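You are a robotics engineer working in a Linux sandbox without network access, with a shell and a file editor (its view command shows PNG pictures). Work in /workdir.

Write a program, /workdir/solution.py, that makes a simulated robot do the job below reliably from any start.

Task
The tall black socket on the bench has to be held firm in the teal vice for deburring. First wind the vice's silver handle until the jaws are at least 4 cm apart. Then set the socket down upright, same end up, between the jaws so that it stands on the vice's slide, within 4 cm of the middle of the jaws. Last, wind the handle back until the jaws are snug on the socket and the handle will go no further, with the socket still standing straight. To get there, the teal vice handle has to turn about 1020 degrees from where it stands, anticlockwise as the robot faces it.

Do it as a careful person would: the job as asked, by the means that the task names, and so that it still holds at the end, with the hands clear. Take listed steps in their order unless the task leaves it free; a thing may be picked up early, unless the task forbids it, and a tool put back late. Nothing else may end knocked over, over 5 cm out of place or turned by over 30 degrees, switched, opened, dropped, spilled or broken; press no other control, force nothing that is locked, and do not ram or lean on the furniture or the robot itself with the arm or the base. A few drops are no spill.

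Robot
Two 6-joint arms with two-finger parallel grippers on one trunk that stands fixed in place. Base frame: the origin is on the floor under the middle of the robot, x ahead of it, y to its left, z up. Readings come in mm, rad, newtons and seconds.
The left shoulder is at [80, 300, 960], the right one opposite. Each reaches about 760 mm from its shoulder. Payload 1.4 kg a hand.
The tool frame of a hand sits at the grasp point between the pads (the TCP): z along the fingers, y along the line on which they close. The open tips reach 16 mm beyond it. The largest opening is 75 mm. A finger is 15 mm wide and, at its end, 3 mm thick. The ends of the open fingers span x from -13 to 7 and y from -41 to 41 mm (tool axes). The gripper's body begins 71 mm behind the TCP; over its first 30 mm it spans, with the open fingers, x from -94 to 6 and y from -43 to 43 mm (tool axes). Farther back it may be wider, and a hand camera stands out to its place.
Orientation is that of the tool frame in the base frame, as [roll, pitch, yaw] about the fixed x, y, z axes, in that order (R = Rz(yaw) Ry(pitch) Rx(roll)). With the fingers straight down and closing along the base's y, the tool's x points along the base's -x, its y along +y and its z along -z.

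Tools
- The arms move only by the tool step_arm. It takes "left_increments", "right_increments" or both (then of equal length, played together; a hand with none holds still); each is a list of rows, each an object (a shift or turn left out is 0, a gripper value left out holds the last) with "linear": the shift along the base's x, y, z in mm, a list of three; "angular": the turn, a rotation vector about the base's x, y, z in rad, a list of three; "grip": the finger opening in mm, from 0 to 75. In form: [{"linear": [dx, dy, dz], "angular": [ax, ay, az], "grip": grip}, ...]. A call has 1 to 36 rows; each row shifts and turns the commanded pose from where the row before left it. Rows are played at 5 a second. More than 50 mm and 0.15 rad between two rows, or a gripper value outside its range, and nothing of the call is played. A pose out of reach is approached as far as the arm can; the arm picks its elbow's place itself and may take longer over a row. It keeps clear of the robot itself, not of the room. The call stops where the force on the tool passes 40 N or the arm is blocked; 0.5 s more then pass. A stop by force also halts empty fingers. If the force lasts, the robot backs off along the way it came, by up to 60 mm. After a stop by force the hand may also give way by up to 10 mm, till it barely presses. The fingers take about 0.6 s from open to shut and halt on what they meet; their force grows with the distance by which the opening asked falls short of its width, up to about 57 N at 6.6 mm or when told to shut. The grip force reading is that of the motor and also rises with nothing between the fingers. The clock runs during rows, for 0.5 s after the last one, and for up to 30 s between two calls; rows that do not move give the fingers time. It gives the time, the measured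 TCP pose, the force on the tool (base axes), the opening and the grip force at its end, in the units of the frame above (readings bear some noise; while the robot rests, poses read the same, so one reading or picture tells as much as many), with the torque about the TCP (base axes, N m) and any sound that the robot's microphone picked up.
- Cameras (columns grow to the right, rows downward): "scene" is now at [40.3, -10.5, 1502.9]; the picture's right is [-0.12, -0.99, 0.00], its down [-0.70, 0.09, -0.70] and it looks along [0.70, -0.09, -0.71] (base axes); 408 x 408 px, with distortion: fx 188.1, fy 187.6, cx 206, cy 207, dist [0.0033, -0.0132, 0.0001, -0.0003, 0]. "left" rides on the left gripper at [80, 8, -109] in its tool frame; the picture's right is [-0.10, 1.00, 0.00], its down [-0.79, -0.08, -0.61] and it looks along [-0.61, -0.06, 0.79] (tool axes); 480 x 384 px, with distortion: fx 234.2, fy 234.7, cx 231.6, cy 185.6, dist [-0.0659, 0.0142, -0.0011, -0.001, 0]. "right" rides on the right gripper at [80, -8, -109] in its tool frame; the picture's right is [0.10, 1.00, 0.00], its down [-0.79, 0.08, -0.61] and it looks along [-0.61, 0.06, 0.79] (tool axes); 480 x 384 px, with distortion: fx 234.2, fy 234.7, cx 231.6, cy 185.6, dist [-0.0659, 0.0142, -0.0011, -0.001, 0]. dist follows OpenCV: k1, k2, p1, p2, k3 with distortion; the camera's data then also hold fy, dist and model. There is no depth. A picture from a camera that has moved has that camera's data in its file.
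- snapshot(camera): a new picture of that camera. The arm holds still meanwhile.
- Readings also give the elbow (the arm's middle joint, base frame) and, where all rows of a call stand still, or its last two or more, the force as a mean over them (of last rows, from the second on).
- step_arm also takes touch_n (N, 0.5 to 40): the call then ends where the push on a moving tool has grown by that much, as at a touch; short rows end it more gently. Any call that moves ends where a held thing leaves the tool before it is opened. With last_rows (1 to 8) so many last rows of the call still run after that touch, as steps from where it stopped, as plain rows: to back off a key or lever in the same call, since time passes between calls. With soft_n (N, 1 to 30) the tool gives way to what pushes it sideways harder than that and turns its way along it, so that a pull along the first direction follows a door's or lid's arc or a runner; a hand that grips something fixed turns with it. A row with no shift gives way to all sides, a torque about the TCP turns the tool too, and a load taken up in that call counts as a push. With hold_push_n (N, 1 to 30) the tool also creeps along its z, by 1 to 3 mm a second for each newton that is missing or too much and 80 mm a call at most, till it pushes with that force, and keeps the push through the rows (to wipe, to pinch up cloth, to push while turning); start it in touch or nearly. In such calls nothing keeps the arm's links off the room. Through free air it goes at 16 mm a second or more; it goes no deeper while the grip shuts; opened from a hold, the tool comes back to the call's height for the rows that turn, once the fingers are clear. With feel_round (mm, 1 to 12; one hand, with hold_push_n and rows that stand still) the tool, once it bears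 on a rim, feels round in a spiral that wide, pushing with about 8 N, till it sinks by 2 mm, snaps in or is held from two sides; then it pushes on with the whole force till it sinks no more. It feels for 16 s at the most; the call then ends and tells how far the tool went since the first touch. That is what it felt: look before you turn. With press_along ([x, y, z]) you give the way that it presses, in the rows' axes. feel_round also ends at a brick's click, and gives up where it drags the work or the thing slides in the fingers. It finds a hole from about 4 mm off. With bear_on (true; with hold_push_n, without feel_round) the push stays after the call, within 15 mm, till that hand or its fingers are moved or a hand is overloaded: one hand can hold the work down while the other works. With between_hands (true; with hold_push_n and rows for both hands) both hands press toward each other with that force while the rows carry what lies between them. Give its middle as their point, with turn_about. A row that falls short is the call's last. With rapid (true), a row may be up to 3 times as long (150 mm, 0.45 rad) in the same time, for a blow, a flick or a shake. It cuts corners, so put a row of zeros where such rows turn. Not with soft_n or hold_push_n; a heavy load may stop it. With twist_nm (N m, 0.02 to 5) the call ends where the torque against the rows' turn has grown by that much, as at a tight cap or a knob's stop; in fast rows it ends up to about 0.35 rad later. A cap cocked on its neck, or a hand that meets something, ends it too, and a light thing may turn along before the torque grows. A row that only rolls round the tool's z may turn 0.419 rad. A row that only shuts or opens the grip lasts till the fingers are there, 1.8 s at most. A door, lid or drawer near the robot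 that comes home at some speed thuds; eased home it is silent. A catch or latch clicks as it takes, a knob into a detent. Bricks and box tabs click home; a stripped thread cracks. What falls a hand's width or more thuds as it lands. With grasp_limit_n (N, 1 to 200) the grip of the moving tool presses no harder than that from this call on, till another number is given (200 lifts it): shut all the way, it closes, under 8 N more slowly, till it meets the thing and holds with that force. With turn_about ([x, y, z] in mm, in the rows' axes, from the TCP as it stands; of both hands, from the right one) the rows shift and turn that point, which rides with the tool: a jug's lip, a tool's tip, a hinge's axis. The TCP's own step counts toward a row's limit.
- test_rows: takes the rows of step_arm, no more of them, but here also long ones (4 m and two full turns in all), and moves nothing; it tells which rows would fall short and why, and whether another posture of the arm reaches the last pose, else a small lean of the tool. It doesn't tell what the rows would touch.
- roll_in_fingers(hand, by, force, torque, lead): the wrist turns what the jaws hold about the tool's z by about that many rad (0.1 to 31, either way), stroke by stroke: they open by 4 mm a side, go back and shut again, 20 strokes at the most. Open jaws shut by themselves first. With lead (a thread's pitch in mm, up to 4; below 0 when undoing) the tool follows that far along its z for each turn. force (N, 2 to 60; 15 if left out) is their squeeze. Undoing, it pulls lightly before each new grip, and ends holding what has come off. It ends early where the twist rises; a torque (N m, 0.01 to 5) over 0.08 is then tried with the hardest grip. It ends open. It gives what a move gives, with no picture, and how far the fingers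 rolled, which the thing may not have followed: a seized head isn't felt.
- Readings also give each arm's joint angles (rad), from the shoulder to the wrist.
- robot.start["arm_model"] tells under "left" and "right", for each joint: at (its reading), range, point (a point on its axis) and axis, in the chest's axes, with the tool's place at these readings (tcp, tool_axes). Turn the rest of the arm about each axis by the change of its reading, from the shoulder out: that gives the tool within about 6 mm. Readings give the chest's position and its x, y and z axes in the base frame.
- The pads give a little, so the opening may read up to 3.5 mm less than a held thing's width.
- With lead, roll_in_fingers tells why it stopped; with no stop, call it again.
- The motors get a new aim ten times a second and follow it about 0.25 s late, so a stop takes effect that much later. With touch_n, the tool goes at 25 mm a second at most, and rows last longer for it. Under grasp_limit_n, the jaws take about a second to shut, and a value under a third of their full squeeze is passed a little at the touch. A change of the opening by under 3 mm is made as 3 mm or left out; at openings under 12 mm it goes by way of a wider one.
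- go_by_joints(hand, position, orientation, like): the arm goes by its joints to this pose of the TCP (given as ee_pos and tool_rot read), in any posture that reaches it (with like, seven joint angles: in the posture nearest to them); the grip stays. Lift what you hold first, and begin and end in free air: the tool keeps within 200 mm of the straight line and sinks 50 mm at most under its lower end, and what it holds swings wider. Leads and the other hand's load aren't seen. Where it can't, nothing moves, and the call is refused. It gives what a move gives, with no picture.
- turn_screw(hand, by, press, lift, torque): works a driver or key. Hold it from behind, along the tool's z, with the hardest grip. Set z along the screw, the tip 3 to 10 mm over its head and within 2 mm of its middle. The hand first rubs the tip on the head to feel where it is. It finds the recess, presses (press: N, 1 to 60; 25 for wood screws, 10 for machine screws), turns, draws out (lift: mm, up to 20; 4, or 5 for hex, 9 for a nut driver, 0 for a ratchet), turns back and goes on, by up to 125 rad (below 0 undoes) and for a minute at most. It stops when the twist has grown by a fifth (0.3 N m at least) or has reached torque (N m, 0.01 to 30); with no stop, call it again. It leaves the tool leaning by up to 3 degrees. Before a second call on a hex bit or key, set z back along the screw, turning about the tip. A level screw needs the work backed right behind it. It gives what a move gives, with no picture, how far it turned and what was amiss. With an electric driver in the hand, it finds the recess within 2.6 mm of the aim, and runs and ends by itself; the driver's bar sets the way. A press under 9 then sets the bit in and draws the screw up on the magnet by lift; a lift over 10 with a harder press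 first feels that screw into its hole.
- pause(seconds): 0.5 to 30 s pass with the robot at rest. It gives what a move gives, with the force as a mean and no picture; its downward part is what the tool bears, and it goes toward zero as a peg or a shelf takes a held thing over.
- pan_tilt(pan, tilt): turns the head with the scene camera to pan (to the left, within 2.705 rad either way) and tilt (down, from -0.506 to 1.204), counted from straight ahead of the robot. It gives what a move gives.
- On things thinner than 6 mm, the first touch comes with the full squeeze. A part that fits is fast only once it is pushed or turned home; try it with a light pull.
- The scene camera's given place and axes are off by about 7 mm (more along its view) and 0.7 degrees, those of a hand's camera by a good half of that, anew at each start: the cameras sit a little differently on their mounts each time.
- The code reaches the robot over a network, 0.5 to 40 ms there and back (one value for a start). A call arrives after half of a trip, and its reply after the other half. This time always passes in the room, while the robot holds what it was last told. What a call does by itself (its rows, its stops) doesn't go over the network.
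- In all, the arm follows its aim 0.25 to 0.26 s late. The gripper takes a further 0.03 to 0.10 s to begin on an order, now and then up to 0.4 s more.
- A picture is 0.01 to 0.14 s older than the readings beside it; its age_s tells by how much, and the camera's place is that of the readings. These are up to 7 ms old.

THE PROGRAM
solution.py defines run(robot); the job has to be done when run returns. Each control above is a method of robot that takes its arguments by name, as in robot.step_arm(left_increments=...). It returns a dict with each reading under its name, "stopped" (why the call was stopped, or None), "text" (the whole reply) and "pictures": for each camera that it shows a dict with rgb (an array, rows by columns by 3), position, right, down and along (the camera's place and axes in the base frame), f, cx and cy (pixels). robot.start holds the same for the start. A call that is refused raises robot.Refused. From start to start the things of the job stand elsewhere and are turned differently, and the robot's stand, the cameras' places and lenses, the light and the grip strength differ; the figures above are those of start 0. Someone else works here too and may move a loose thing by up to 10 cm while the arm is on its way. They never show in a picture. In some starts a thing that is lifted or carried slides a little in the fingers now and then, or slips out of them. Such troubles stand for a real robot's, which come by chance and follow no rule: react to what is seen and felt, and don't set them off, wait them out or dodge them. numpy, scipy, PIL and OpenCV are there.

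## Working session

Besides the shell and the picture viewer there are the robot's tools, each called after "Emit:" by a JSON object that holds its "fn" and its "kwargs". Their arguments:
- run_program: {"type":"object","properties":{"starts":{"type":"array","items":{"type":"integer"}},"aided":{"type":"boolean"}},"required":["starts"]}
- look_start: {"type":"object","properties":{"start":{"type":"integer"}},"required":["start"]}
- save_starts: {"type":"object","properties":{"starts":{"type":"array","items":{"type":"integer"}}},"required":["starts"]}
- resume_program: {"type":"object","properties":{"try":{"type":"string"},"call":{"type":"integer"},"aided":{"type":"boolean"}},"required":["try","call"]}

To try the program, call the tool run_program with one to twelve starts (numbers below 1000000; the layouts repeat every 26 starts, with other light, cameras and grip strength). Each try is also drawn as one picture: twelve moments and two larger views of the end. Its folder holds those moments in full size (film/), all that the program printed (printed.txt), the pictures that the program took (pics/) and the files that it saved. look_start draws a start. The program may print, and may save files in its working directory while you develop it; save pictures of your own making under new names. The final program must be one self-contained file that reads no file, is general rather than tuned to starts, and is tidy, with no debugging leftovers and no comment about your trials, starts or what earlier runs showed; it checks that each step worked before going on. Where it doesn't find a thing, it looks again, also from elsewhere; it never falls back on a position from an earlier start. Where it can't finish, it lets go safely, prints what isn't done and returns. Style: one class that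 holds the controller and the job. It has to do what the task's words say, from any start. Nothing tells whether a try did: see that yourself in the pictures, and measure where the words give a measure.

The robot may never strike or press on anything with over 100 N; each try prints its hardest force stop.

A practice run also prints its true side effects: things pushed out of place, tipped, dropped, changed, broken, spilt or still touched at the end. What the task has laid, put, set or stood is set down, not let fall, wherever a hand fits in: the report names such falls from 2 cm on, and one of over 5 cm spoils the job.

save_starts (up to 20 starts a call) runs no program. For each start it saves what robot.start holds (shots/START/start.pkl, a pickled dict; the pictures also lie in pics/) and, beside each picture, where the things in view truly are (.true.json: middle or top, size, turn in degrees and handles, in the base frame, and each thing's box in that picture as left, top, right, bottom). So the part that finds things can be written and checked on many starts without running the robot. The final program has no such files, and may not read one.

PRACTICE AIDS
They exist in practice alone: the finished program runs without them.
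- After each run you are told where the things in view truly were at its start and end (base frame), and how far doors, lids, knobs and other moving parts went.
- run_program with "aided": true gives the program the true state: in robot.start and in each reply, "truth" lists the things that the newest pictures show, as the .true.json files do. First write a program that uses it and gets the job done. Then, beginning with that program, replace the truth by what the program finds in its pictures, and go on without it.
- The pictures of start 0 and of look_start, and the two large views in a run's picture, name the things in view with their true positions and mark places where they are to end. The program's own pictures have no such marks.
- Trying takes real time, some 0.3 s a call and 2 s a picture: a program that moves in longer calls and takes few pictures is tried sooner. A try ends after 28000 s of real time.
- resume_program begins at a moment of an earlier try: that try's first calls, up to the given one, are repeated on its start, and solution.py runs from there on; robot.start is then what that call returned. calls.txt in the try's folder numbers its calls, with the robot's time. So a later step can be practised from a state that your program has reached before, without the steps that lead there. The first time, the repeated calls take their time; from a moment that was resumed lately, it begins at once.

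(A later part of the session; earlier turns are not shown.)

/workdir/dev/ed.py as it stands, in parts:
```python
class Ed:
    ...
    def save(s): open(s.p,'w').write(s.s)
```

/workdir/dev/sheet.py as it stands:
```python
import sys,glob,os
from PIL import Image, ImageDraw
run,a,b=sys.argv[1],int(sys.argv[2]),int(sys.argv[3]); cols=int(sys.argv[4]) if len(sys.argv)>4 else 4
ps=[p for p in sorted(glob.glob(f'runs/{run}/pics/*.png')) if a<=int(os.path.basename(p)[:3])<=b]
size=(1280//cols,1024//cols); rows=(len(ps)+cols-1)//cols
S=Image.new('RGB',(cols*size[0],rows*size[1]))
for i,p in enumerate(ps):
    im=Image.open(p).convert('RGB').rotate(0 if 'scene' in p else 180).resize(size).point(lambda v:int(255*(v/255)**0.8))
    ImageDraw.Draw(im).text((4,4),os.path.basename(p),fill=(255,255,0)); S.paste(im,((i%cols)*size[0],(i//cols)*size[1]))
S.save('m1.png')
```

Emit:
{"fn": "run_program", "kwargs": {"starts": [2080,2081,2082,2083,2084,2085,2086,2087,2088,2089,2090,2091]}}

```text
start 2080: the program ran to its end; ended at 432 s after 226 calls; force stops 0; side effects: none; picture: runs/045_start2080/film.png
truly, at the start (base frame, mm): teal vice handle middle [633.0, 70.0, 915.0], turned to 1620.0 degrees (shut 0.0, open 2880.0); impact socket middle [710.0, -150.0, 877.0], turned -90.0 degrees; socket middle [700.0, 251.0, 859.0], turned -90.0 degrees; socket middle [541.0, 622.0, 949.0], turned -101.0 degrees; teal vice jaw middle [722.0, 70.0, 930.0], slid to 27.0 (shut 0.0, open 48.0)
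truly, at the end (base frame, mm): teal vice handle middle [628.0, 70.0, 915.0], turned to 1924.9 degrees (shut 0.0, open 2880.0); impact socket middle [725.0, 70.0, 974.0], turned -75.0 degrees; socket middle [541.0, 622.0, 949.0], turned -101.0 degrees
truly, parts that move: teal vice handle turns from 0 (shut) to 2880 (open) degrees: 1620 at the start, 1616.4 to 2790.1 on the way, 1924.9 at the end; teal vice jaw slides from 0 (shut) to 48 (open) mm: 27 at the start, 26.9 to 46.5 on the way, 32.1 at the end
The socket stands clamped in the vice.

start 2081: the program ran to its end; ended at 441 s after 235 calls; force stops 0; side effects: none; picture: runs/045_start2081/film.png
truly, at the start (base frame, mm): teal vice handle middle [633.0, 70.0, 915.0], turned to 1620.0 degrees (shut 0.0, open 2880.0); impact socket middle [710.0, -150.0, 877.0], turned -90.0 degrees; socket middle [700.0, 251.0, 859.0], turned -90.0 degrees; teal vice jaw middle [722.0, 70.0, 930.0], slid to 27.0 (shut 0.0, open 48.0)
truly, at the end (base frame, mm): teal vice handle middle [628.0, 70.0, 915.0], turned to 1925.8 degrees (shut 0.0, open 2880.0); impact socket middle [725.0, 70.0, 974.0], turned -75.0 degrees; socket middle [541.0, 622.0, 949.0], turned -101.0 degrees
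truly, parts that move: teal vice handle turns from 0 (shut) to 2880 (open) degrees: 1620 at the start, 1617.2 to 2791.4 on the way, 1925.8 at the end; teal vice jaw slides from 0 (shut) to 48 (open) mm: 27 at the start, 27 to 46.5 on the way, 32.1 at the end
The socket stands clamped in the vice.

start 2082: the program ran to its end; ended at 377 s after 203 calls; force stops 0; side effects: none; picture: runs/045_start2082/film.png
truly, at the start (base frame, mm): teal vice handle middle [533.0, 70.0, 915.0], turned to 1620.0 degrees (shut 0.0, open 2880.0); impact socket middle [610.0, -150.0, 877.0], turned -90.0 degrees; socket middle [600.0, 251.0, 859.0], turned -90.0 degrees; teal vice jaw middle [622.0, 70.0, 930.0], slid to 27.0 (shut 0.0, open 48.0)
truly, at the end (base frame, mm): teal vice handle middle [528.0, 70.0, 915.0], turned to 1925.1 degrees (shut 0.0, open 2880.0); impact socket middle [625.0, 70.0, 974.0], turned -75.0 degrees; socket middle [441.0, 622.0, 949.0], turned -101.0 degrees; socket middle [600.0, 251.0, 859.0], turned -90.0 degrees; moving half of the red hose pliers middle [447.0, 766.0, 936.0], turned to 0.0 degrees (shut 0.0, open 30.0); hose pliers middle [463.0, 758.0, 936.0], turned -85.0 degrees
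truly, parts that move: teal vice handle turns from 0 (shut) to 2880 (open) degrees: 1620 at the start, 1617.7 to 2790 on the way, 1925.1 at the end; teal vice jaw slides from 0 (shut) to 48 (open) mm: 27 at the start, 27 to 46.5 on the way, 32.1 at the end; moving half of the red hose pliers turns from 0 (shut) to 30 (open) degrees: 0 at the start, 0 to 0 on the way, 0 at the end
The socket stands clamped in the vice.

start 2083: the program ran to its end; ended at 379 s after 198 calls; force stops 0; side effects: none; picture: runs/045_start2083/film.png
truly, at the start (base frame, mm): teal vice handle middle [533.0, 20.0, 915.0], turned to 1620.0 degrees (shut 0.0, open 2880.0); impact socket middle [610.0, -200.0, 877.0], turned -90.0 degrees; teal vice jaws top [630.0, 20.0, 937.0], turned -90.0 degrees; socket middle [600.0, 201.0, 859.0], turned -90.0 degrees; teal vice jaw middle [622.0, 20.0, 930.0], slid to 27.0 (shut 0.0, open 48.0)
truly, at the end (base frame, mm): teal vice handle middle [528.0, 20.0, 915.0], turned to 1925.8 degrees (shut 0.0, open 2880.0); impact socket middle [625.0, 21.0, 974.0], turned -75.0 degrees; teal vice jaws top [630.0, 20.0, 937.0], turned -90.0 degrees; socket middle [600.0, 201.0, 859.0], turned -90.0 degrees
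truly, parts that move: teal vice handle turns from 0 (shut) to 2880 (open) degrees: 1620 at the start, 1616.8 to 2789.3 on the way, 1925.8 at the end; teal vice jaw slides from 0 (shut) to 48 (open) mm: 27 at the start, 26.9 to 46.5 on the way, 32.1 at the end
The socket stands clamped in the vice.

start 2084: the program ran to its end; ended at 379 s after 203 calls; force stops 0; side effects: none; picture: runs/045_start2084/film.png
truly, at the start (base frame, mm): teal vice handle middle [633.0, 20.0, 915.0], turned to 1620.0 degrees (shut 0.0, open 2880.0); impact socket middle [710.0, -200.0, 877.0], turned -90.0 degrees; teal vice jaws top [729.0, 20.0, 937.0], turned -90.0 degrees; socket middle [700.0, 201.0, 859.0], turned -90.0 degrees; teal vice jaw middle [722.0, 20.0, 930.0], slid to 27.0 (shut 0.0, open 48.0)
truly, at the end (base frame, mm): teal vice handle middle [628.0, 20.0, 915.0], turned to 1926.0 degrees (shut 0.0, open 2880.0); impact socket middle [725.0, 19.0, 974.0], turned -75.0 degrees; teal vice jaws top [729.0, 20.0, 937.0], turned -90.0 degrees; socket middle [541.0, 572.0, 949.0], turned -101.0 degrees
truly, parts that move: teal vice handle turns from 0 (shut) to 2880 (open) degrees: 1620 at the start, 1617.5 to 2788.8 on the way, 1926 at the end; teal vice jaw slides from 0 (shut) to 48 (open) mm: 27 at the start, 27 to 46.5 on the way, 32.1 at the end
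The socket stands clamped in the vice.

start 2085: the program ran to its end; ended at 385 s after 199 calls; force stops 0; side effects: none; picture: runs/045_start2085/film.png
truly, at the start (base frame, mm): teal vice handle middle [533.0, 170.0, 915.0], turned to 1620.0 degrees (shut 0.0, open 2880.0); impact socket middle [610.0, -50.0, 877.0], turned -90.0 degrees; socket middle [600.0, 351.0, 859.0], turned -90.0 degrees; teal vice jaw middle [622.0, 170.0, 930.0], slid to 27.0 (shut 0.0, open 48.0); socket middle [441.0, 722.0, 949.0], turned -101.0 degrees
truly, at the end (base frame, mm): teal vice handle middle [528.0, 170.0, 915.0], turned to 1925.9 degrees (shut 0.0, open 2880.0); impact socket middle [625.0, 168.0, 974.0], turned -75.0 degrees; socket middle [441.0, 722.0, 949.0], turned -101.0 degrees; socket middle [600.0, 351.0, 859.0], turned -90.0 degrees
truly, parts that move: teal vice handle turns from 0 (shut) to 2880 (open) degrees: 1620 at the start, 1620 to 2788.7 on the way, 1925.9 at the end; teal vice jaw slides from 0 (shut) to 48 (open) mm: 27 at the start, 27 to 46.5 on the way, 32.1 at the end
The socket stands clamped in the vice.

start 2086: the program ran to its end; ended at 383 s after 207 calls; force stops 0; side effects: none; picture: runs/045_start2086/film.png
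truly, at the start (base frame, mm): teal vice handle middle [583.0, 20.0, 915.0], turned to 1620.0 degrees (shut 0.0, open 2880.0); impact socket middle [660.0, -200.0, 877.0], turned -90.0 degrees; teal vice jaws top [680.0, 20.0, 937.0], turned -90.0 degrees; socket middle [650.0, 201.0, 859.0], turned -90.0 degrees; teal vice jaw middle [672.0, 20.0, 930.0], slid to 27.0 (shut 0.0, open 48.0)
truly, at the end (base frame, mm): teal vice handle middle [578.0, 20.0, 915.0], turned to 1925.9 degrees (shut 0.0, open 2880.0); impact socket middle [675.0, 18.0, 974.0], turned -75.0 degrees; teal vice jaws top [680.0, 20.0, 937.0], turned -90.0 degrees
truly, parts that move: teal vice handle turns from 0 (shut) to 2880 (open) degrees: 1620 at the start, 1617.7 to 2791.6 on the way, 1925.9 at the end; teal vice jaw slides from 0 (shut) to 48 (open) mm: 27 at the start, 27 to 46.5 on the way, 32.1 at the end
The socket stands clamped in the vice.

start 2087: the program ran to its end; ended at 381 s after 201 calls; force stops 0; side effects: none; picture: runs/045_start2087/film.png
truly, at the start (base frame, mm): teal vice handle middle [533.0, 70.0, 915.0], turned to 1620.0 degrees (shut 0.0, open 2880.0); impact socket middle [610.0, -150.0, 877.0], turned -90.0 degrees; teal vice jaws top [630.0, 70.0, 937.0], turned -90.0 degrees; socket middle [600.0, 251.0, 859.0], turned -90.0 degrees; teal vice jaw middle [622.0, 70.0, 930.0], slid to 27.0 (shut 0.0, open 48.0)
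truly, at the end (base frame, mm): teal vice handle middle [528.0, 70.0, 915.0], turned to 1925.9 degrees (shut 0.0, open 2880.0); impact socket middle [625.0, 73.0, 974.0], turned -75.0 degrees; teal vice jaws top [630.0, 70.0, 937.0], turned -90.0 degrees; socket middle [600.0, 251.0, 859.0], turned -90.0 degrees
truly, parts that move: teal vice handle turns from 0 (shut) to 2880 (open) degrees: 1620 at the start, 1620 to 2789.6 on the way, 1925.9 at the end; teal vice jaw slides from 0 (shut) to 48 (open) mm: 27 at the start, 27 to 46.5 on the way, 32.1 at the end
The socket stands clamped in the vice.

start 2088: the program ran to its end; ended at 394 s after 214 calls; force stops 0; side effects: none; picture: runs/045_start2088/film.png
truly, at the start (base frame, mm): teal vice handle middle [633.0, 20.0, 915.0], turned to 1620.0 degrees (shut 0.0, open 2880.0); impact socket middle [710.0, -200.0, 877.0], turned -90.0 degrees; teal vice jaws top [729.0, 20.0, 937.0], turned -90.0 degrees; socket middle [700.0, 201.0, 859.0], turned -90.0 degrees; teal vice jaw middle [722.0, 20.0, 930.0], slid to 27.0 (shut 0.0, open 48.0)
truly, at the end (base frame, mm): teal vice handle middle [628.0, 20.0, 915.0], turned to 1926.1 degrees (shut 0.0, open 2880.0); impact socket middle [725.0, 19.0, 974.0], turned -75.0 degrees; socket middle [541.0, 572.0, 949.0], turned -101.0 degrees
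truly, parts that move: teal vice handle turns from 0 (shut) to 2880 (open) degrees: 1620 at the start, 1617.9 to 2789.3 on the way, 1926.1 at the end; teal vice jaw slides from 0 (shut) to 48 (open) mm: 27 at the start, 27 to 46.5 on the way, 32.1 at the end
The socket stands clamped in the vice.

start 2089: the program ran to its end; ended at 364 s after 193 calls; force stops 0; side effects: none; picture: runs/045_start2089/film.png
truly, at the start (base frame, mm): teal vice handle middle [533.0, 20.0, 915.0], turned to 1620.0 degrees (shut 0.0, open 2880.0); impact socket middle [610.0, -200.0, 877.0], turned -90.0 degrees; teal vice jaws top [630.0, 20.0, 937.0], turned -90.0 degrees; socket middle [600.0, 201.0, 859.0], turned -90.0 degrees; teal vice jaw middle [622.0, 20.0, 930.0], slid to 27.0 (shut 0.0, open 48.0)
truly, at the end (base frame, mm): teal vice handle middle [528.0, 20.0, 915.0], turned to 1926.0 degrees (shut 0.0, open 2880.0); impact socket middle [625.0, 22.0, 974.0], turned -75.0 degrees; teal vice jaws top [630.0, 20.0, 937.0], turned -90.0 degrees; socket middle [441.0, 572.0, 949.0], turned -101.0 degrees; moving half of the red hose pliers middle [447.0, 716.0, 936.0], turned to 0.0 degrees (shut 0.0, open 30.0); hose pliers middle [463.0, 708.0, 936.0], turned -85.0 degrees
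truly, parts that move: teal vice handle turns from 0 (shut) to 2880 (open) degrees: 1620 at the start, 1620 to 2789 on the way, 1926 at the end; teal vice jaw slides from 0 (shut) to 48 (open) mm: 27 at the start, 27 to 46.5 on the way, 32.1 at the end; moving half of the red hose pliers turns from 0 (shut) to 30 (open) degrees: 0 at the start, 0 to 0 on the way, 0 at the end
The socket stands clamped in the vice.

start 2090: the program ran to its end; ended at 394 s after 213 calls; force stops 0; side effects: none; picture: runs/045_start2090/film.png
truly, at the start (base frame, mm): teal vice handle middle [583.0, 70.0, 915.0], turned to 1620.0 degrees (shut 0.0, open 2880.0); impact socket middle [660.0, -150.0, 877.0], turned -90.0 degrees; socket middle [650.0, 251.0, 859.0], turned -90.0 degrees; teal vice jaw middle [672.0, 70.0, 930.0], slid to 27.0 (shut 0.0, open 48.0)
truly, at the end (base frame, mm): teal vice handle middle [578.0, 70.0, 915.0], turned to 1925.9 degrees (shut 0.0, open 2880.0); impact socket middle [675.0, 67.0, 974.0], turned -75.0 degrees; socket middle [491.0, 622.0, 949.0], turned -101.0 degrees
truly, parts that move: teal vice handle turns from 0 (shut) to 2880 (open) degrees: 1620 at the start, 1616 to 2792.2 on the way, 1925.9 at the end; teal vice jaw slides from 0 (shut) to 48 (open) mm: 27 at the start, 26.9 to 46.5 on the way, 32.1 at the end
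The socket stands clamped in the vice.

start 2091: the program ran to its end; ended at 384 s after 200 calls; force stops 0; side effects: none; picture: runs/045_start2091/film.png
truly, at the start (base frame, mm): teal vice handle middle [533.0, 120.0, 915.0], turned to 1620.0 degrees (shut 0.0, open 2880.0); impact socket middle [610.0, -100.0, 877.0], turned -90.0 degrees; socket middle [600.0, 301.0, 859.0], turned -90.0 degrees; teal vice jaw middle [622.0, 120.0, 930.0], slid to 27.0 (shut 0.0, open 48.0)
truly, at the end (base frame, mm): teal vice handle middle [528.0, 120.0, 915.0], turned to 1925.8 degrees (shut 0.0, open 2880.0); impact socket middle [625.0, 121.0, 974.0], turned -75.0 degrees; socket middle [441.0, 672.0, 949.0], turned -101.0 degrees; socket middle [600.0, 301.0, 859.0], turned -90.0 degrees
truly, parts that move: teal vice handle turns from 0 (shut) to 2880 (open) degrees: 1620 at the start, 1617.5 to 2789.9 on the way, 1925.8 at the end; teal vice jaw slides from 0 (shut) to 48 (open) mm: 27 at the start, 27 to 46.5 on the way, 32.1 at the end
The socket stands clamped in the vice.
```

View /workdir/runs/045_start2088/film.png

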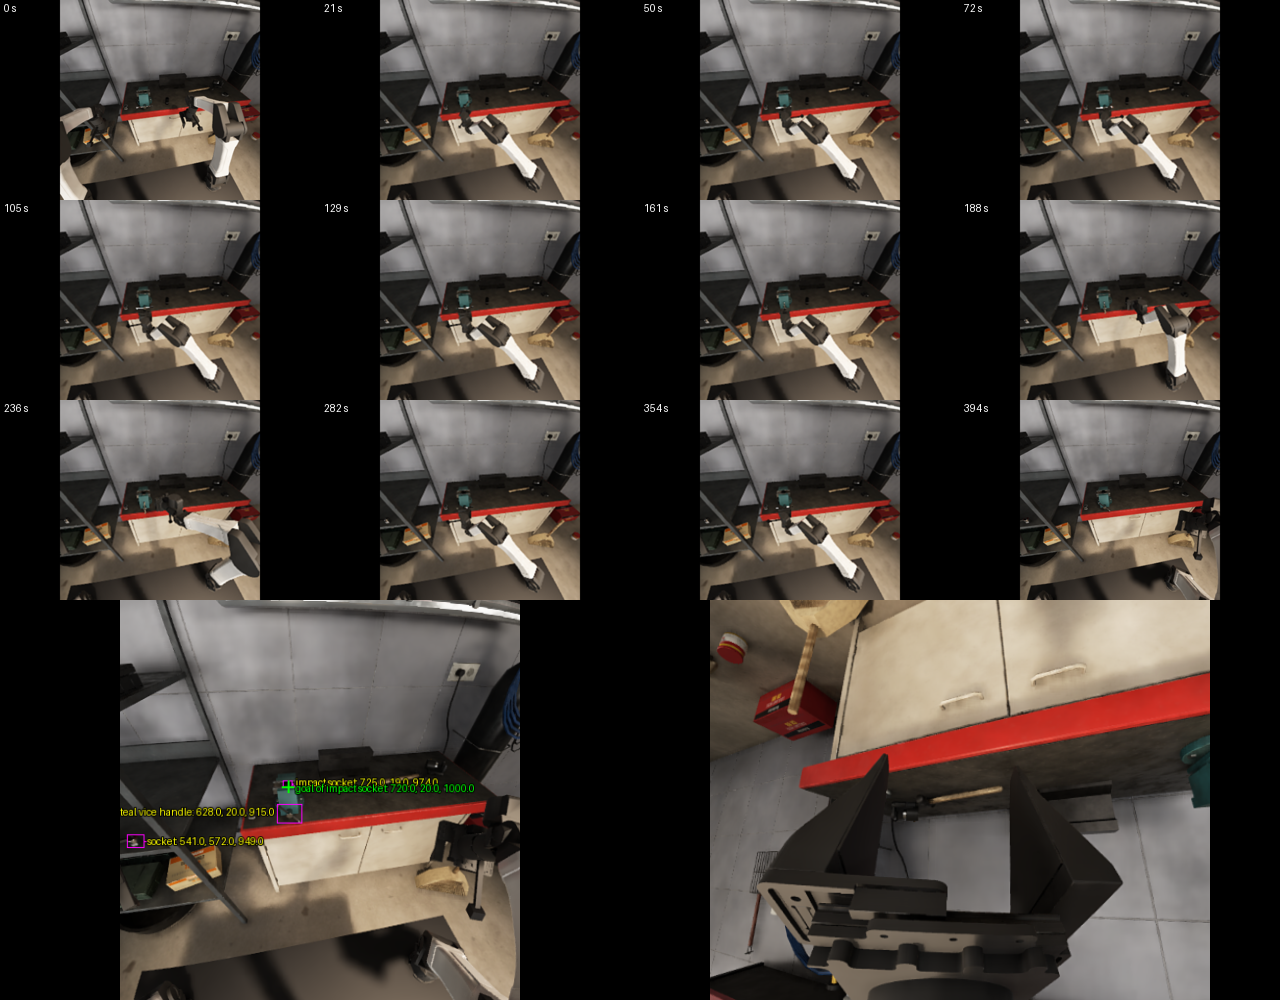

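```bash
cd /workdir && cp solution.py good_v2.py && for d in runs/045_*; do echo "$d scene=$(ls $d/pics | grep -c 'scene.png') $(grep -v 'stands clamped' $d/printed.txt | head -2)"; done; ls runs/045_start2088 runs/045_start2088/film
```

```text
runs/045_start2080 scene=3 
runs/045_start2081 scene=3 
runs/045_start2082 scene=2 
runs/045_start2083 scene=2 
runs/045_start2084 scene=2 
runs/045_start2085 scene=2 
runs/045_start2086 scene=2 
runs/045_start2087 scene=2 
runs/045_start2088 scene=2 
runs/045_start2089 scene=2 
runs/045_start2090 scene=2 
runs/045_start2091 scene=2 
runs/045_start2088:
calls.txt
film
film.png
pics
printed.txt
solution.py

runs/045_start2088/film:
00_0s.png
01_21s.png
02_50s.png
03_72s.png
04_105s.png
05_129s.png
06_161s.png
07_188s.png
08_236s.png
09_282s.png
10_354s.png
11_394s.png
```

```bash
cd /workdir && cat > dev/ends.py <<'E'
import sys,glob,os
from PIL import Image, ImageDraw
runs=sorted(glob.glob(f'runs/{sys.argv[1]}_*')); S=Image.new('RGB',(4*320,((len(runs)+3)//4)*256))
for i,r in enumerate(runs):
    p=sorted(glob.glob(r+'/pics/*.png'))[-1]
    im=Image.open(p).convert('RGB').rotate(180).crop((80,128,400,384)).point(lambda v:int(255*(v/255)**0.75))
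    ImageDraw.Draw(im).text((4,4),r[5:],fill=(255,255,0)); S.paste(im,((i%4)*320,(i//4)*256))
S.save('m1.png')
E
python3 dev/ends.py 045
```

```text
(no output)
```

View /workdir/m1.png

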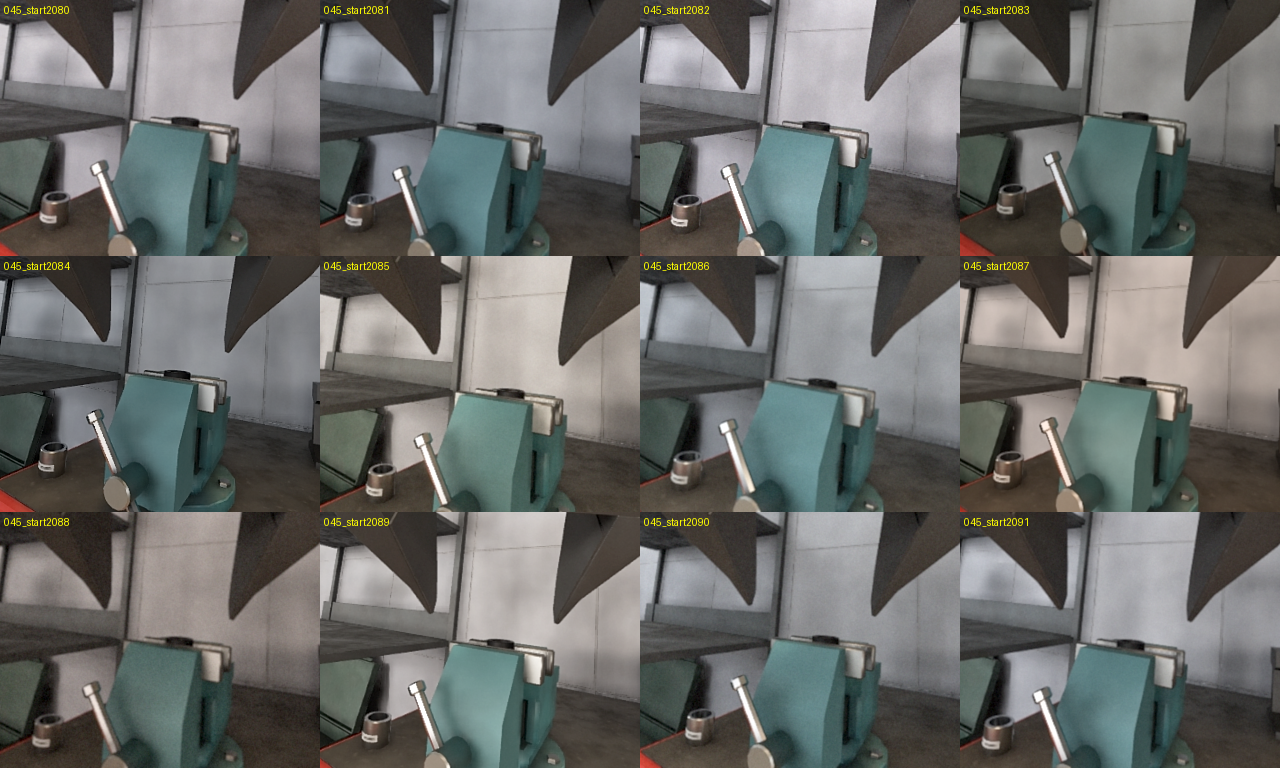

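Emit:
{"fn": "run_program", "kwargs": {"starts": [2092,2093,2094,2095,2096,2097,2098,2099,2100,2101,2102,2103]}}

```text
start 2092: the program ran to its end; ended at 388 s after 207 calls; force stops 0; side effects: none; picture: runs/046_start2092/film.png
truly, at the start (base frame, mm): teal vice handle middle [583.0, 120.0, 915.0], turned to 1620.0 degrees (shut 0.0, open 2880.0); impact socket middle [660.0, -100.0, 877.0], turned -90.0 degrees; socket middle [650.0, 301.0, 859.0], turned -90.0 degrees; teal vice jaw middle [672.0, 120.0, 930.0], slid to 27.0 (shut 0.0, open 48.0)
truly, at the end (base frame, mm): teal vice handle middle [578.0, 120.0, 915.0], turned to 1925.9 degrees (shut 0.0, open 2880.0); impact socket middle [675.0, 117.0, 974.0], turned -75.0 degrees; socket middle [491.0, 672.0, 949.0], turned -101.0 degrees
truly, parts that move: teal vice handle turns from 0 (shut) to 2880 (open) degrees: 1620 at the start, 1617.6 to 2790.8 on the way, 1925.9 at the end; teal vice jaw slides from 0 (shut) to 48 (open) mm: 27 at the start, 27 to 46.5 on the way, 32.1 at the end
The socket stands clamped in the vice.

start 2093: the program ran to its end; ended at 386 s after 200 calls; force stops 0; side effects: none; picture: runs/046_start2093/film.png
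truly, at the start (base frame, mm): teal vice handle middle [533.0, 120.0, 915.0], turned to 1620.0 degrees (shut 0.0, open 2880.0); impact socket middle [610.0, -100.0, 877.0], turned -90.0 degrees; socket middle [600.0, 301.0, 859.0], turned -90.0 degrees; teal vice jaw middle [622.0, 120.0, 930.0], slid to 27.0 (shut 0.0, open 48.0)
truly, at the end (base frame, mm): teal vice handle middle [528.0, 120.0, 915.0], turned to 1925.1 degrees (shut 0.0, open 2880.0); impact socket middle [625.0, 120.0, 974.0], turned -75.0 degrees; socket middle [441.0, 672.0, 949.0], turned -101.0 degrees; socket middle [600.0, 301.0, 859.0], turned -90.0 degrees
truly, parts that move: teal vice handle turns from 0 (shut) to 2880 (open) degrees: 1620 at the start, 1617.3 to 2791 on the way, 1925.1 at the end; teal vice jaw slides from 0 (shut) to 48 (open) mm: 27 at the start, 27 to 46.5 on the way, 32.1 at the end
The socket stands clamped in the vice.

start 2094: the program ran to its end; ended at 420 s after 225 calls; force stops 0; side effects: none; picture: runs/046_start2094/film.png
truly, at the start (base frame, mm): teal vice handle middle [533.0, 120.0, 915.0], turned to 1620.0 degrees (shut 0.0, open 2880.0); impact socket middle [610.0, -100.0, 877.0], turned -90.0 degrees; socket middle [600.0, 301.0, 859.0], turned -90.0 degrees; teal vice jaw middle [622.0, 120.0, 930.0], slid to 27.0 (shut 0.0, open 48.0)
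truly, at the end (base frame, mm): teal vice handle middle [528.0, 120.0, 915.0], turned to 1926.2 degrees (shut 0.0, open 2880.0); impact socket middle [625.0, 122.0, 974.0], turned -75.0 degrees; socket middle [441.0, 672.0, 949.0], turned -101.0 degrees; socket middle [600.0, 301.0, 859.0], turned -90.0 degrees
truly, parts that move: teal vice handle turns from 0 (shut) to 2880 (open) degrees: 1620 at the start, 1617.9 to 2790.5 on the way, 1926.2 at the end; teal vice jaw slides from 0 (shut) to 48 (open) mm: 27 at the start, 27 to 46.5 on the way, 32.1 at the end
The socket stands clamped in the vice.

start 2095: the program ran to its end; ended at 387 s after 207 calls; force stops 0; side effects: none; picture: runs/046_start2095/film.png
truly, at the start (base frame, mm): teal vice handle middle [533.0, 170.0, 915.0], turned to 1620.0 degrees (shut 0.0, open 2880.0); impact socket middle [610.0, -50.0, 877.0], turned -90.0 degrees; socket middle [600.0, 351.0, 859.0], turned -90.0 degrees; teal vice jaw middle [622.0, 170.0, 930.0], slid to 27.0 (shut 0.0, open 48.0)
truly, at the end (base frame, mm): teal vice handle middle [528.0, 170.0, 915.0], turned to 1925.2 degrees (shut 0.0, open 2880.0); impact socket middle [625.0, 167.0, 974.0], turned -75.0 degrees; socket middle [441.0, 722.0, 949.0], turned -101.0 degrees; socket middle [600.0, 351.0, 859.0], turned -90.0 degrees
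truly, parts that move: teal vice handle turns from 0 (shut) to 2880 (open) degrees: 1620 at the start, 1617.5 to 2791 on the way, 1925.2 at the end; teal vice jaw slides from 0 (shut) to 48 (open) mm: 27 at the start, 27 to 46.5 on the way, 32.1 at the end
The socket stands clamped in the vice.

start 2096: the program ran to its end; ended at 370 s after 206 calls; force stops 0; side effects: none; picture: runs/046_start2096/film.png
truly, at the start (base frame, mm): teal vice handle middle [533.0, 20.0, 915.0], turned to 1620.0 degrees (shut 0.0, open 2880.0); impact socket middle [610.0, -200.0, 877.0], turned -90.0 degrees; teal vice jaws top [630.0, 20.0, 937.0], turned -90.0 degrees; socket middle [600.0, 201.0, 859.0], turned -90.0 degrees; teal vice jaw middle [622.0, 20.0, 930.0], slid to 27.0 (shut 0.0, open 48.0)
truly, at the end (base frame, mm): teal vice handle middle [528.0, 20.0, 915.0], turned to 1925.7 degrees (shut 0.0, open 2880.0); impact socket middle [625.0, 20.0, 974.0], turned -75.0 degrees; teal vice jaws top [630.0, 20.0, 937.0], turned -90.0 degrees; socket middle [600.0, 201.0, 859.0], turned -90.0 degrees
truly, parts that move: teal vice handle turns from 0 (shut) to 2880 (open) degrees: 1620 at the start, 1620 to 2790.6 on the way, 1925.7 at the end; teal vice jaw slides from 0 (shut) to 48 (open) mm: 27 at the start, 27 to 46.5 on the way, 32.1 at the end
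The socket stands clamped in the vice.

start 2097: the program ran to its end; ended at 369 s after 199 calls; force stops 0; side effects: none; picture: runs/046_start2097/film.png
truly, at the start (base frame, mm): teal vice handle middle [533.0, 20.0, 915.0], turned to 1620.0 degrees (shut 0.0, open 2880.0); impact socket middle [610.0, -200.0, 877.0], turned -90.0 degrees; teal vice jaws top [630.0, 20.0, 937.0], turned -90.0 degrees; socket middle [600.0, 201.0, 859.0], turned -90.0 degrees; teal vice jaw middle [622.0, 20.0, 930.0], slid to 27.0 (shut 0.0, open 48.0)
truly, at the end (base frame, mm): teal vice handle middle [528.0, 20.0, 915.0], turned to 1926.0 degrees (shut 0.0, open 2880.0); impact socket middle [625.0, 20.0, 974.0], turned -75.0 degrees; teal vice jaws top [630.0, 20.0, 937.0], turned -90.0 degrees
truly, parts that move: teal vice handle turns from 0 (shut) to 2880 (open) degrees: 1620 at the start, 1620 to 2789 on the way, 1926 at the end; teal vice jaw slides from 0 (shut) to 48 (open) mm: 27 at the start, 27 to 46.5 on the way, 32.1 at the end
The socket stands clamped in the vice.

start 2098: the program ran to its end; ended at 382 s after 205 calls; force stops 0; side effects: none; picture: runs/046_start2098/film.png
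truly, at the start (base frame, mm): teal vice handle middle [533.0, 70.0, 915.0], turned to 1620.0 degrees (shut 0.0, open 2880.0); impact socket middle [610.0, -150.0, 877.0], turned -90.0 degrees; socket middle [600.0, 251.0, 859.0], turned -90.0 degrees; teal vice jaw middle [622.0, 70.0, 930.0], slid to 27.0 (shut 0.0, open 48.0)
truly, at the end (base frame, mm): teal vice handle middle [528.0, 70.0, 915.0], turned to 1926.1 degrees (shut 0.0, open 2880.0); impact socket middle [625.0, 75.0, 974.0], turned -75.0 degrees; socket middle [441.0, 622.0, 949.0], turned -101.0 degrees; socket middle [600.0, 251.0, 859.0], turned -90.0 degrees; moving half of the red hose pliers middle [447.0, 766.0, 936.0], turned to 0.0 degrees (shut 0.0, open 30.0); hose pliers middle [463.0, 758.0, 936.0], turned -85.0 degrees
truly, parts that move: teal vice handle turns from 0 (shut) to 2880 (open) degrees: 1620 at the start, 1620 to 2791.7 on the way, 1926.1 at the end; teal vice jaw slides from 0 (shut) to 48 (open) mm: 27 at the start, 27 to 46.5 on the way, 32.1 at the end; moving half of the red hose pliers turns from 0 (shut) to 30 (open) degrees: 0 at the start, 0 to 0 on the way, 0 at the end
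The socket stands clamped in the vice.

start 2099: the program ran to its end; ended at 384 s after 206 calls; force stops 0; side effects: none; picture: runs/046_start2099/film.png
truly, at the start (base frame, mm): teal vice handle middle [583.0, 70.0, 915.0], turned to 1620.0 degrees (shut 0.0, open 2880.0); impact socket middle [660.0, -150.0, 877.0], turned -90.0 degrees; socket middle [650.0, 251.0, 859.0], turned -90.0 degrees; teal vice jaw middle [672.0, 70.0, 930.0], slid to 27.0 (shut 0.0, open 48.0)
truly, at the end (base frame, mm): teal vice handle middle [578.0, 70.0, 915.0], turned to 1924.9 degrees (shut 0.0, open 2880.0); impact socket middle [675.0, 65.0, 974.0], turned -75.0 degrees; socket middle [491.0, 622.0, 949.0], turned -101.0 degrees
truly, parts that move: teal vice handle turns from 0 (shut) to 2880 (open) degrees: 1620 at the start, 1618.6 to 2792.5 on the way, 1924.9 at the end; teal vice jaw slides from 0 (shut) to 48 (open) mm: 27 at the start, 27 to 46.5 on the way, 32.1 at the end
The socket stands clamped in the vice.

start 2100: the program ran to its end; ended at 374 s after 200 calls; force stops 0; side effects: none; picture: runs/046_start2100/film.png
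truly, at the start (base frame, mm): teal vice handle middle [533.0, 70.0, 915.0], turned to 1620.0 degrees (shut 0.0, open 2880.0); impact socket middle [610.0, -150.0, 877.0], turned -90.0 degrees; teal vice jaws top [630.0, 70.0, 937.0], turned -90.0 degrees; socket middle [600.0, 251.0, 859.0], turned -90.0 degrees; teal vice jaw middle [622.0, 70.0, 930.0], slid to 27.0 (shut 0.0, open 48.0)
truly, at the end (base frame, mm): teal vice handle middle [528.0, 70.0, 915.0], turned to 1925.8 degrees (shut 0.0, open 2880.0); impact socket middle [625.0, 70.0, 974.0], turned -75.0 degrees; teal vice jaws top [630.0, 70.0, 937.0], turned -90.0 degrees; socket middle [441.0, 622.0, 949.0], turned -101.0 degrees; socket middle [600.0, 251.0, 859.0], turned -90.0 degrees
truly, parts that move: teal vice handle turns from 0 (shut) to 2880 (open) degrees: 1620 at the start, 1620 to 2788.7 on the way, 1925.8 at the end; teal vice jaw slides from 0 (shut) to 48 (open) mm: 27 at the start, 27 to 46.5 on the way, 32.1 at the end
The socket stands clamped in the vice.

start 2101: the program ran to its end; ended at 439 s after 245 calls; force stops 0; side effects: none; picture: runs/046_start2101/film.png
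truly, at the start (base frame, mm): teal vice handle middle [633.0, 70.0, 915.0], turned to 1620.0 degrees (shut 0.0, open 2880.0); impact socket middle [710.0, -150.0, 877.0], turned -90.0 degrees; socket middle [700.0, 251.0, 859.0], turned -90.0 degrees; teal vice jaw middle [722.0, 70.0, 930.0], slid to 27.0 (shut 0.0, open 48.0)
truly, at the end (base frame, mm): teal vice handle middle [628.0, 70.0, 915.0], turned to 1924.5 degrees (shut 0.0, open 2880.0); impact socket middle [725.0, 72.0, 974.0], turned -75.0 degrees; socket middle [541.0, 622.0, 949.0], turned -101.0 degrees
truly, parts that move: teal vice handle turns from 0 (shut) to 2880 (open) degrees: 1620 at the start, 1618.1 to 2791.6 on the way, 1924.5 at the end; teal vice jaw slides from 0 (shut) to 48 (open) mm: 27 at the start, 27 to 46.5 on the way, 32.1 at the end
The socket stands clamped in the vice.

start 2102: the program ran to its end; ended at 422 s after 230 calls; force stops 0; side effects: none; picture: runs/046_start2102/film.png
truly, at the start (base frame, mm): teal vice handle middle [633.0, 70.0, 915.0], turned to 1620.0 degrees (shut 0.0, open 2880.0); impact socket middle [710.0, -150.0, 877.0], turned -90.0 degrees; teal vice jaws top [729.0, 70.0, 937.0], turned -90.0 degrees; socket middle [700.0, 251.0, 859.0], turned -90.0 degrees; teal vice jaw middle [722.0, 70.0, 930.0], slid to 27.0 (shut 0.0, open 48.0)
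truly, at the end (base frame, mm): teal vice handle middle [628.0, 70.0, 915.0], turned to 1924.8 degrees (shut 0.0, open 2880.0); impact socket middle [725.0, 71.0, 974.0], turned -75.0 degrees; socket middle [541.0, 622.0, 949.0], turned -101.0 degrees
truly, parts that move: teal vice handle turns from 0 (shut) to 2880 (open) degrees: 1620 at the start, 1618.9 to 2791.9 on the way, 1924.8 at the end; teal vice jaw slides from 0 (shut) to 48 (open) mm: 27 at the start, 27 to 46.5 on the way, 32.1 at the end
The socket stands clamped in the vice.

start 2103: the program ran to its end; ended at 379 s after 204 calls; force stops 0; side effects: none; picture: runs/046_start2103/film.png
truly, at the start (base frame, mm): teal vice handle middle [583.0, -30.0, 915.0], turned to 1620.0 degrees (shut 0.0, open 2880.0); impact socket middle [660.0, -250.0, 877.0], turned -90.0 degrees; teal vice jaws top [680.0, -30.0, 937.0], turned -90.0 degrees; socket middle [650.0, 151.0, 859.0], turned -90.0 degrees; teal vice jaw middle [672.0, -30.0, 930.0], slid to 27.0 (shut 0.0, open 48.0)
truly, at the end (base frame, mm): teal vice handle middle [578.0, -30.0, 915.0], turned to 1925.8 degrees (shut 0.0, open 2880.0); impact socket middle [675.0, -31.0, 974.0], turned -75.0 degrees; teal vice jaws top [680.0, -30.0, 937.0], turned -90.0 degrees; socket middle [491.0, 522.0, 949.0], turned -101.0 degrees; moving half of the red hose pliers middle [497.0, 666.0, 936.0], turned to 0.0 degrees (shut 0.0, open 30.0); hose pliers middle [513.0, 658.0, 936.0], turned -85.0 degrees
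truly, parts that move: teal vice handle turns from 0 (shut) to 2880 (open) degrees: 1620 at the start, 1617.3 to 2790.2 on the way, 1925.8 at the end; teal vice jaw slides from 0 (shut) to 48 (open) mm: 27 at the start, 27 to 46.5 on the way, 32.1 at the end; moving half of the red hose pliers turns from 0 (shut) to 30 (open) degrees: 0 at the start, 0 to 0 on the way, 0 at the end
The socket stands clamped in the vice.
```

```bash
cd /workdir && for d in runs/046_*; do echo "$d scene=$(ls $d/pics | grep -c 'scene.png')"; done; ls runs/046_start2094/pics | grep png | tr '\n' ' '; python3 dev/ends.py 046 && cp m1.png m2.png && python3 dev/sheet.py 046_start2094 100 165 5
```

```text
runs/046_start2092 scene=2
runs/046_start2093 scene=2
runs/046_start2094 scene=3
runs/046_start2095 scene=2
runs/046_start2096 scene=2
runs/046_start2097 scene=2
runs/046_start2098 scene=2
runs/046_start2099 scene=2
runs/046_start2100 scene=2
runs/046_start2101 scene=3
runs/046_start2102 scene=3
runs/046_start2103 scene=2
000_left.png 000_right.png 000_scene.png 004_right.png 008_right.png 022_right.png 036_right.png 050_right.png 064_right.png 078_right.png 092_right.png 104_right.png 107_scene.png 109_right.png 111_right.png 114_right.png 116_right.png 124_scene.png 126_right.png 128_right.png 132_right.png 135_right.png 137_right.png 139_right.png 142_right.png 148_right.png 150_right.png 153_right.png 155_right.png 157_right.png 166_right.png 168_right.png 171_right.png 183_right.png 195_right.png 207_right.png 220_right.png 239_right.png 259_right.png 
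```

View /workdir/m2.png

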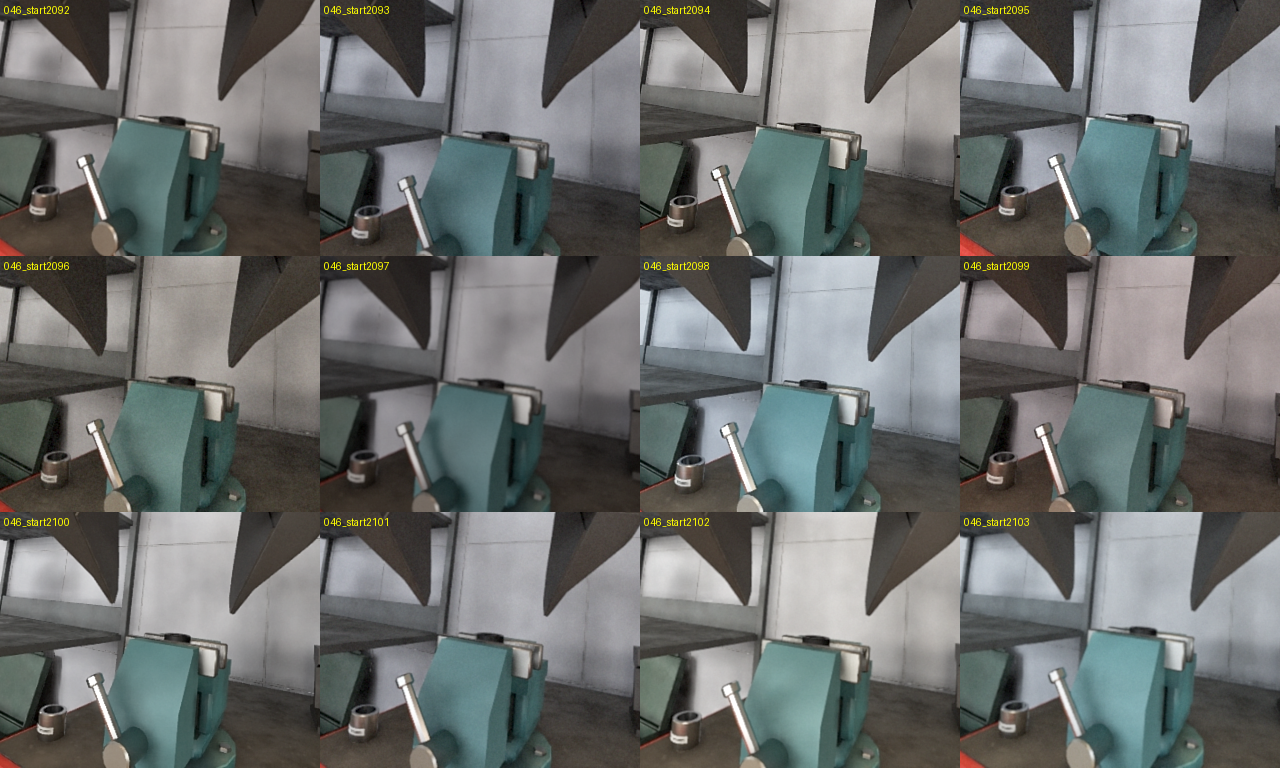

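View /workdir/m1.png

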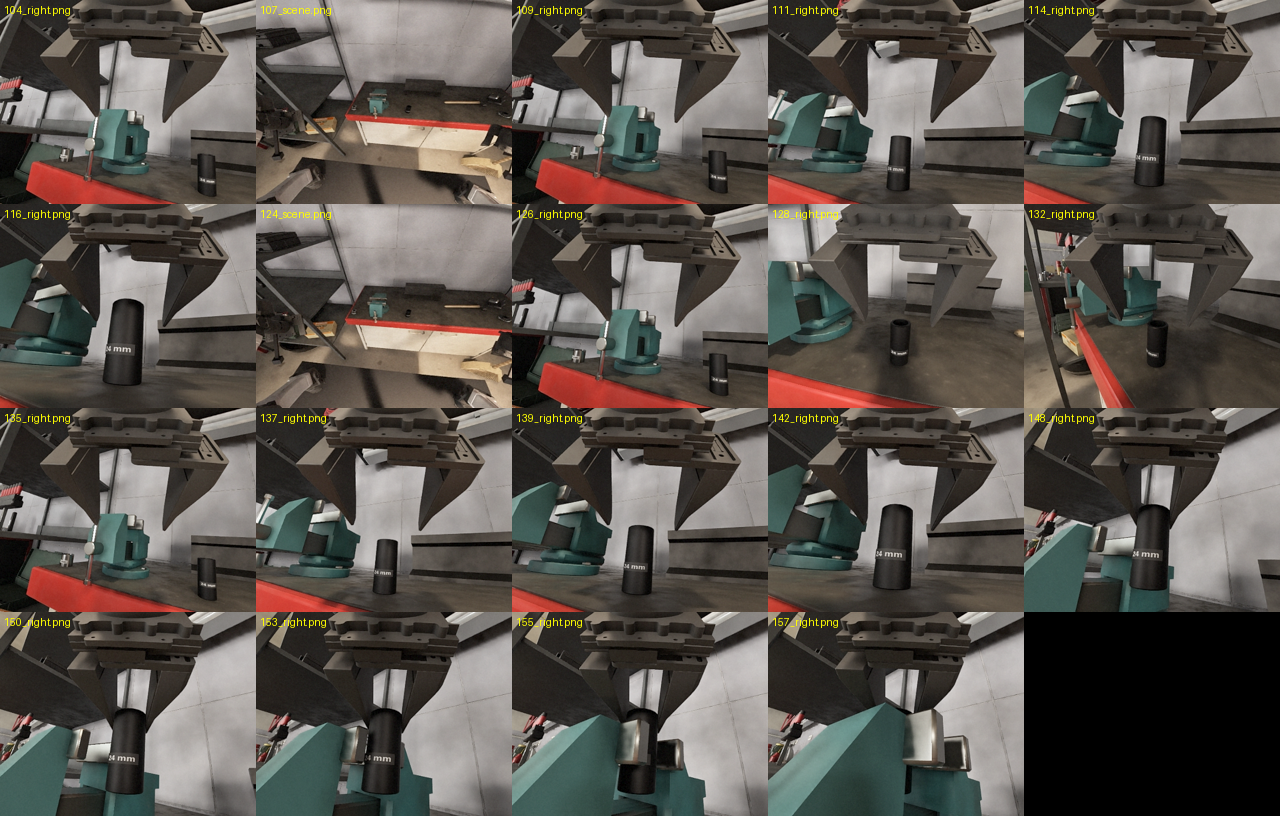

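```bash
cd /workdir && head -3 runs/046_start2094/calls.txt | cut -c1-200; sed -n '92,104p' runs/046_start2094/calls.txt | cut -c1-200
```

```text
1 4.4 s step_arm
2 7.7 s step_arm
3 7.8 s snapshot
92 186.9 s step_arm
93 187.0 s snapshot
94 189.0 s step_arm
95 190.8 s step_arm
96 192.5 s step_arm
97 193.9 s step_arm
98 196.4 s step_arm
99 200.0 s step_arm
100 200.0 s snapshot
101 204.4 s step_arm
102 204.5 s snapshot
103 207.8 s step_arm
104 207.8 s snapshot
```

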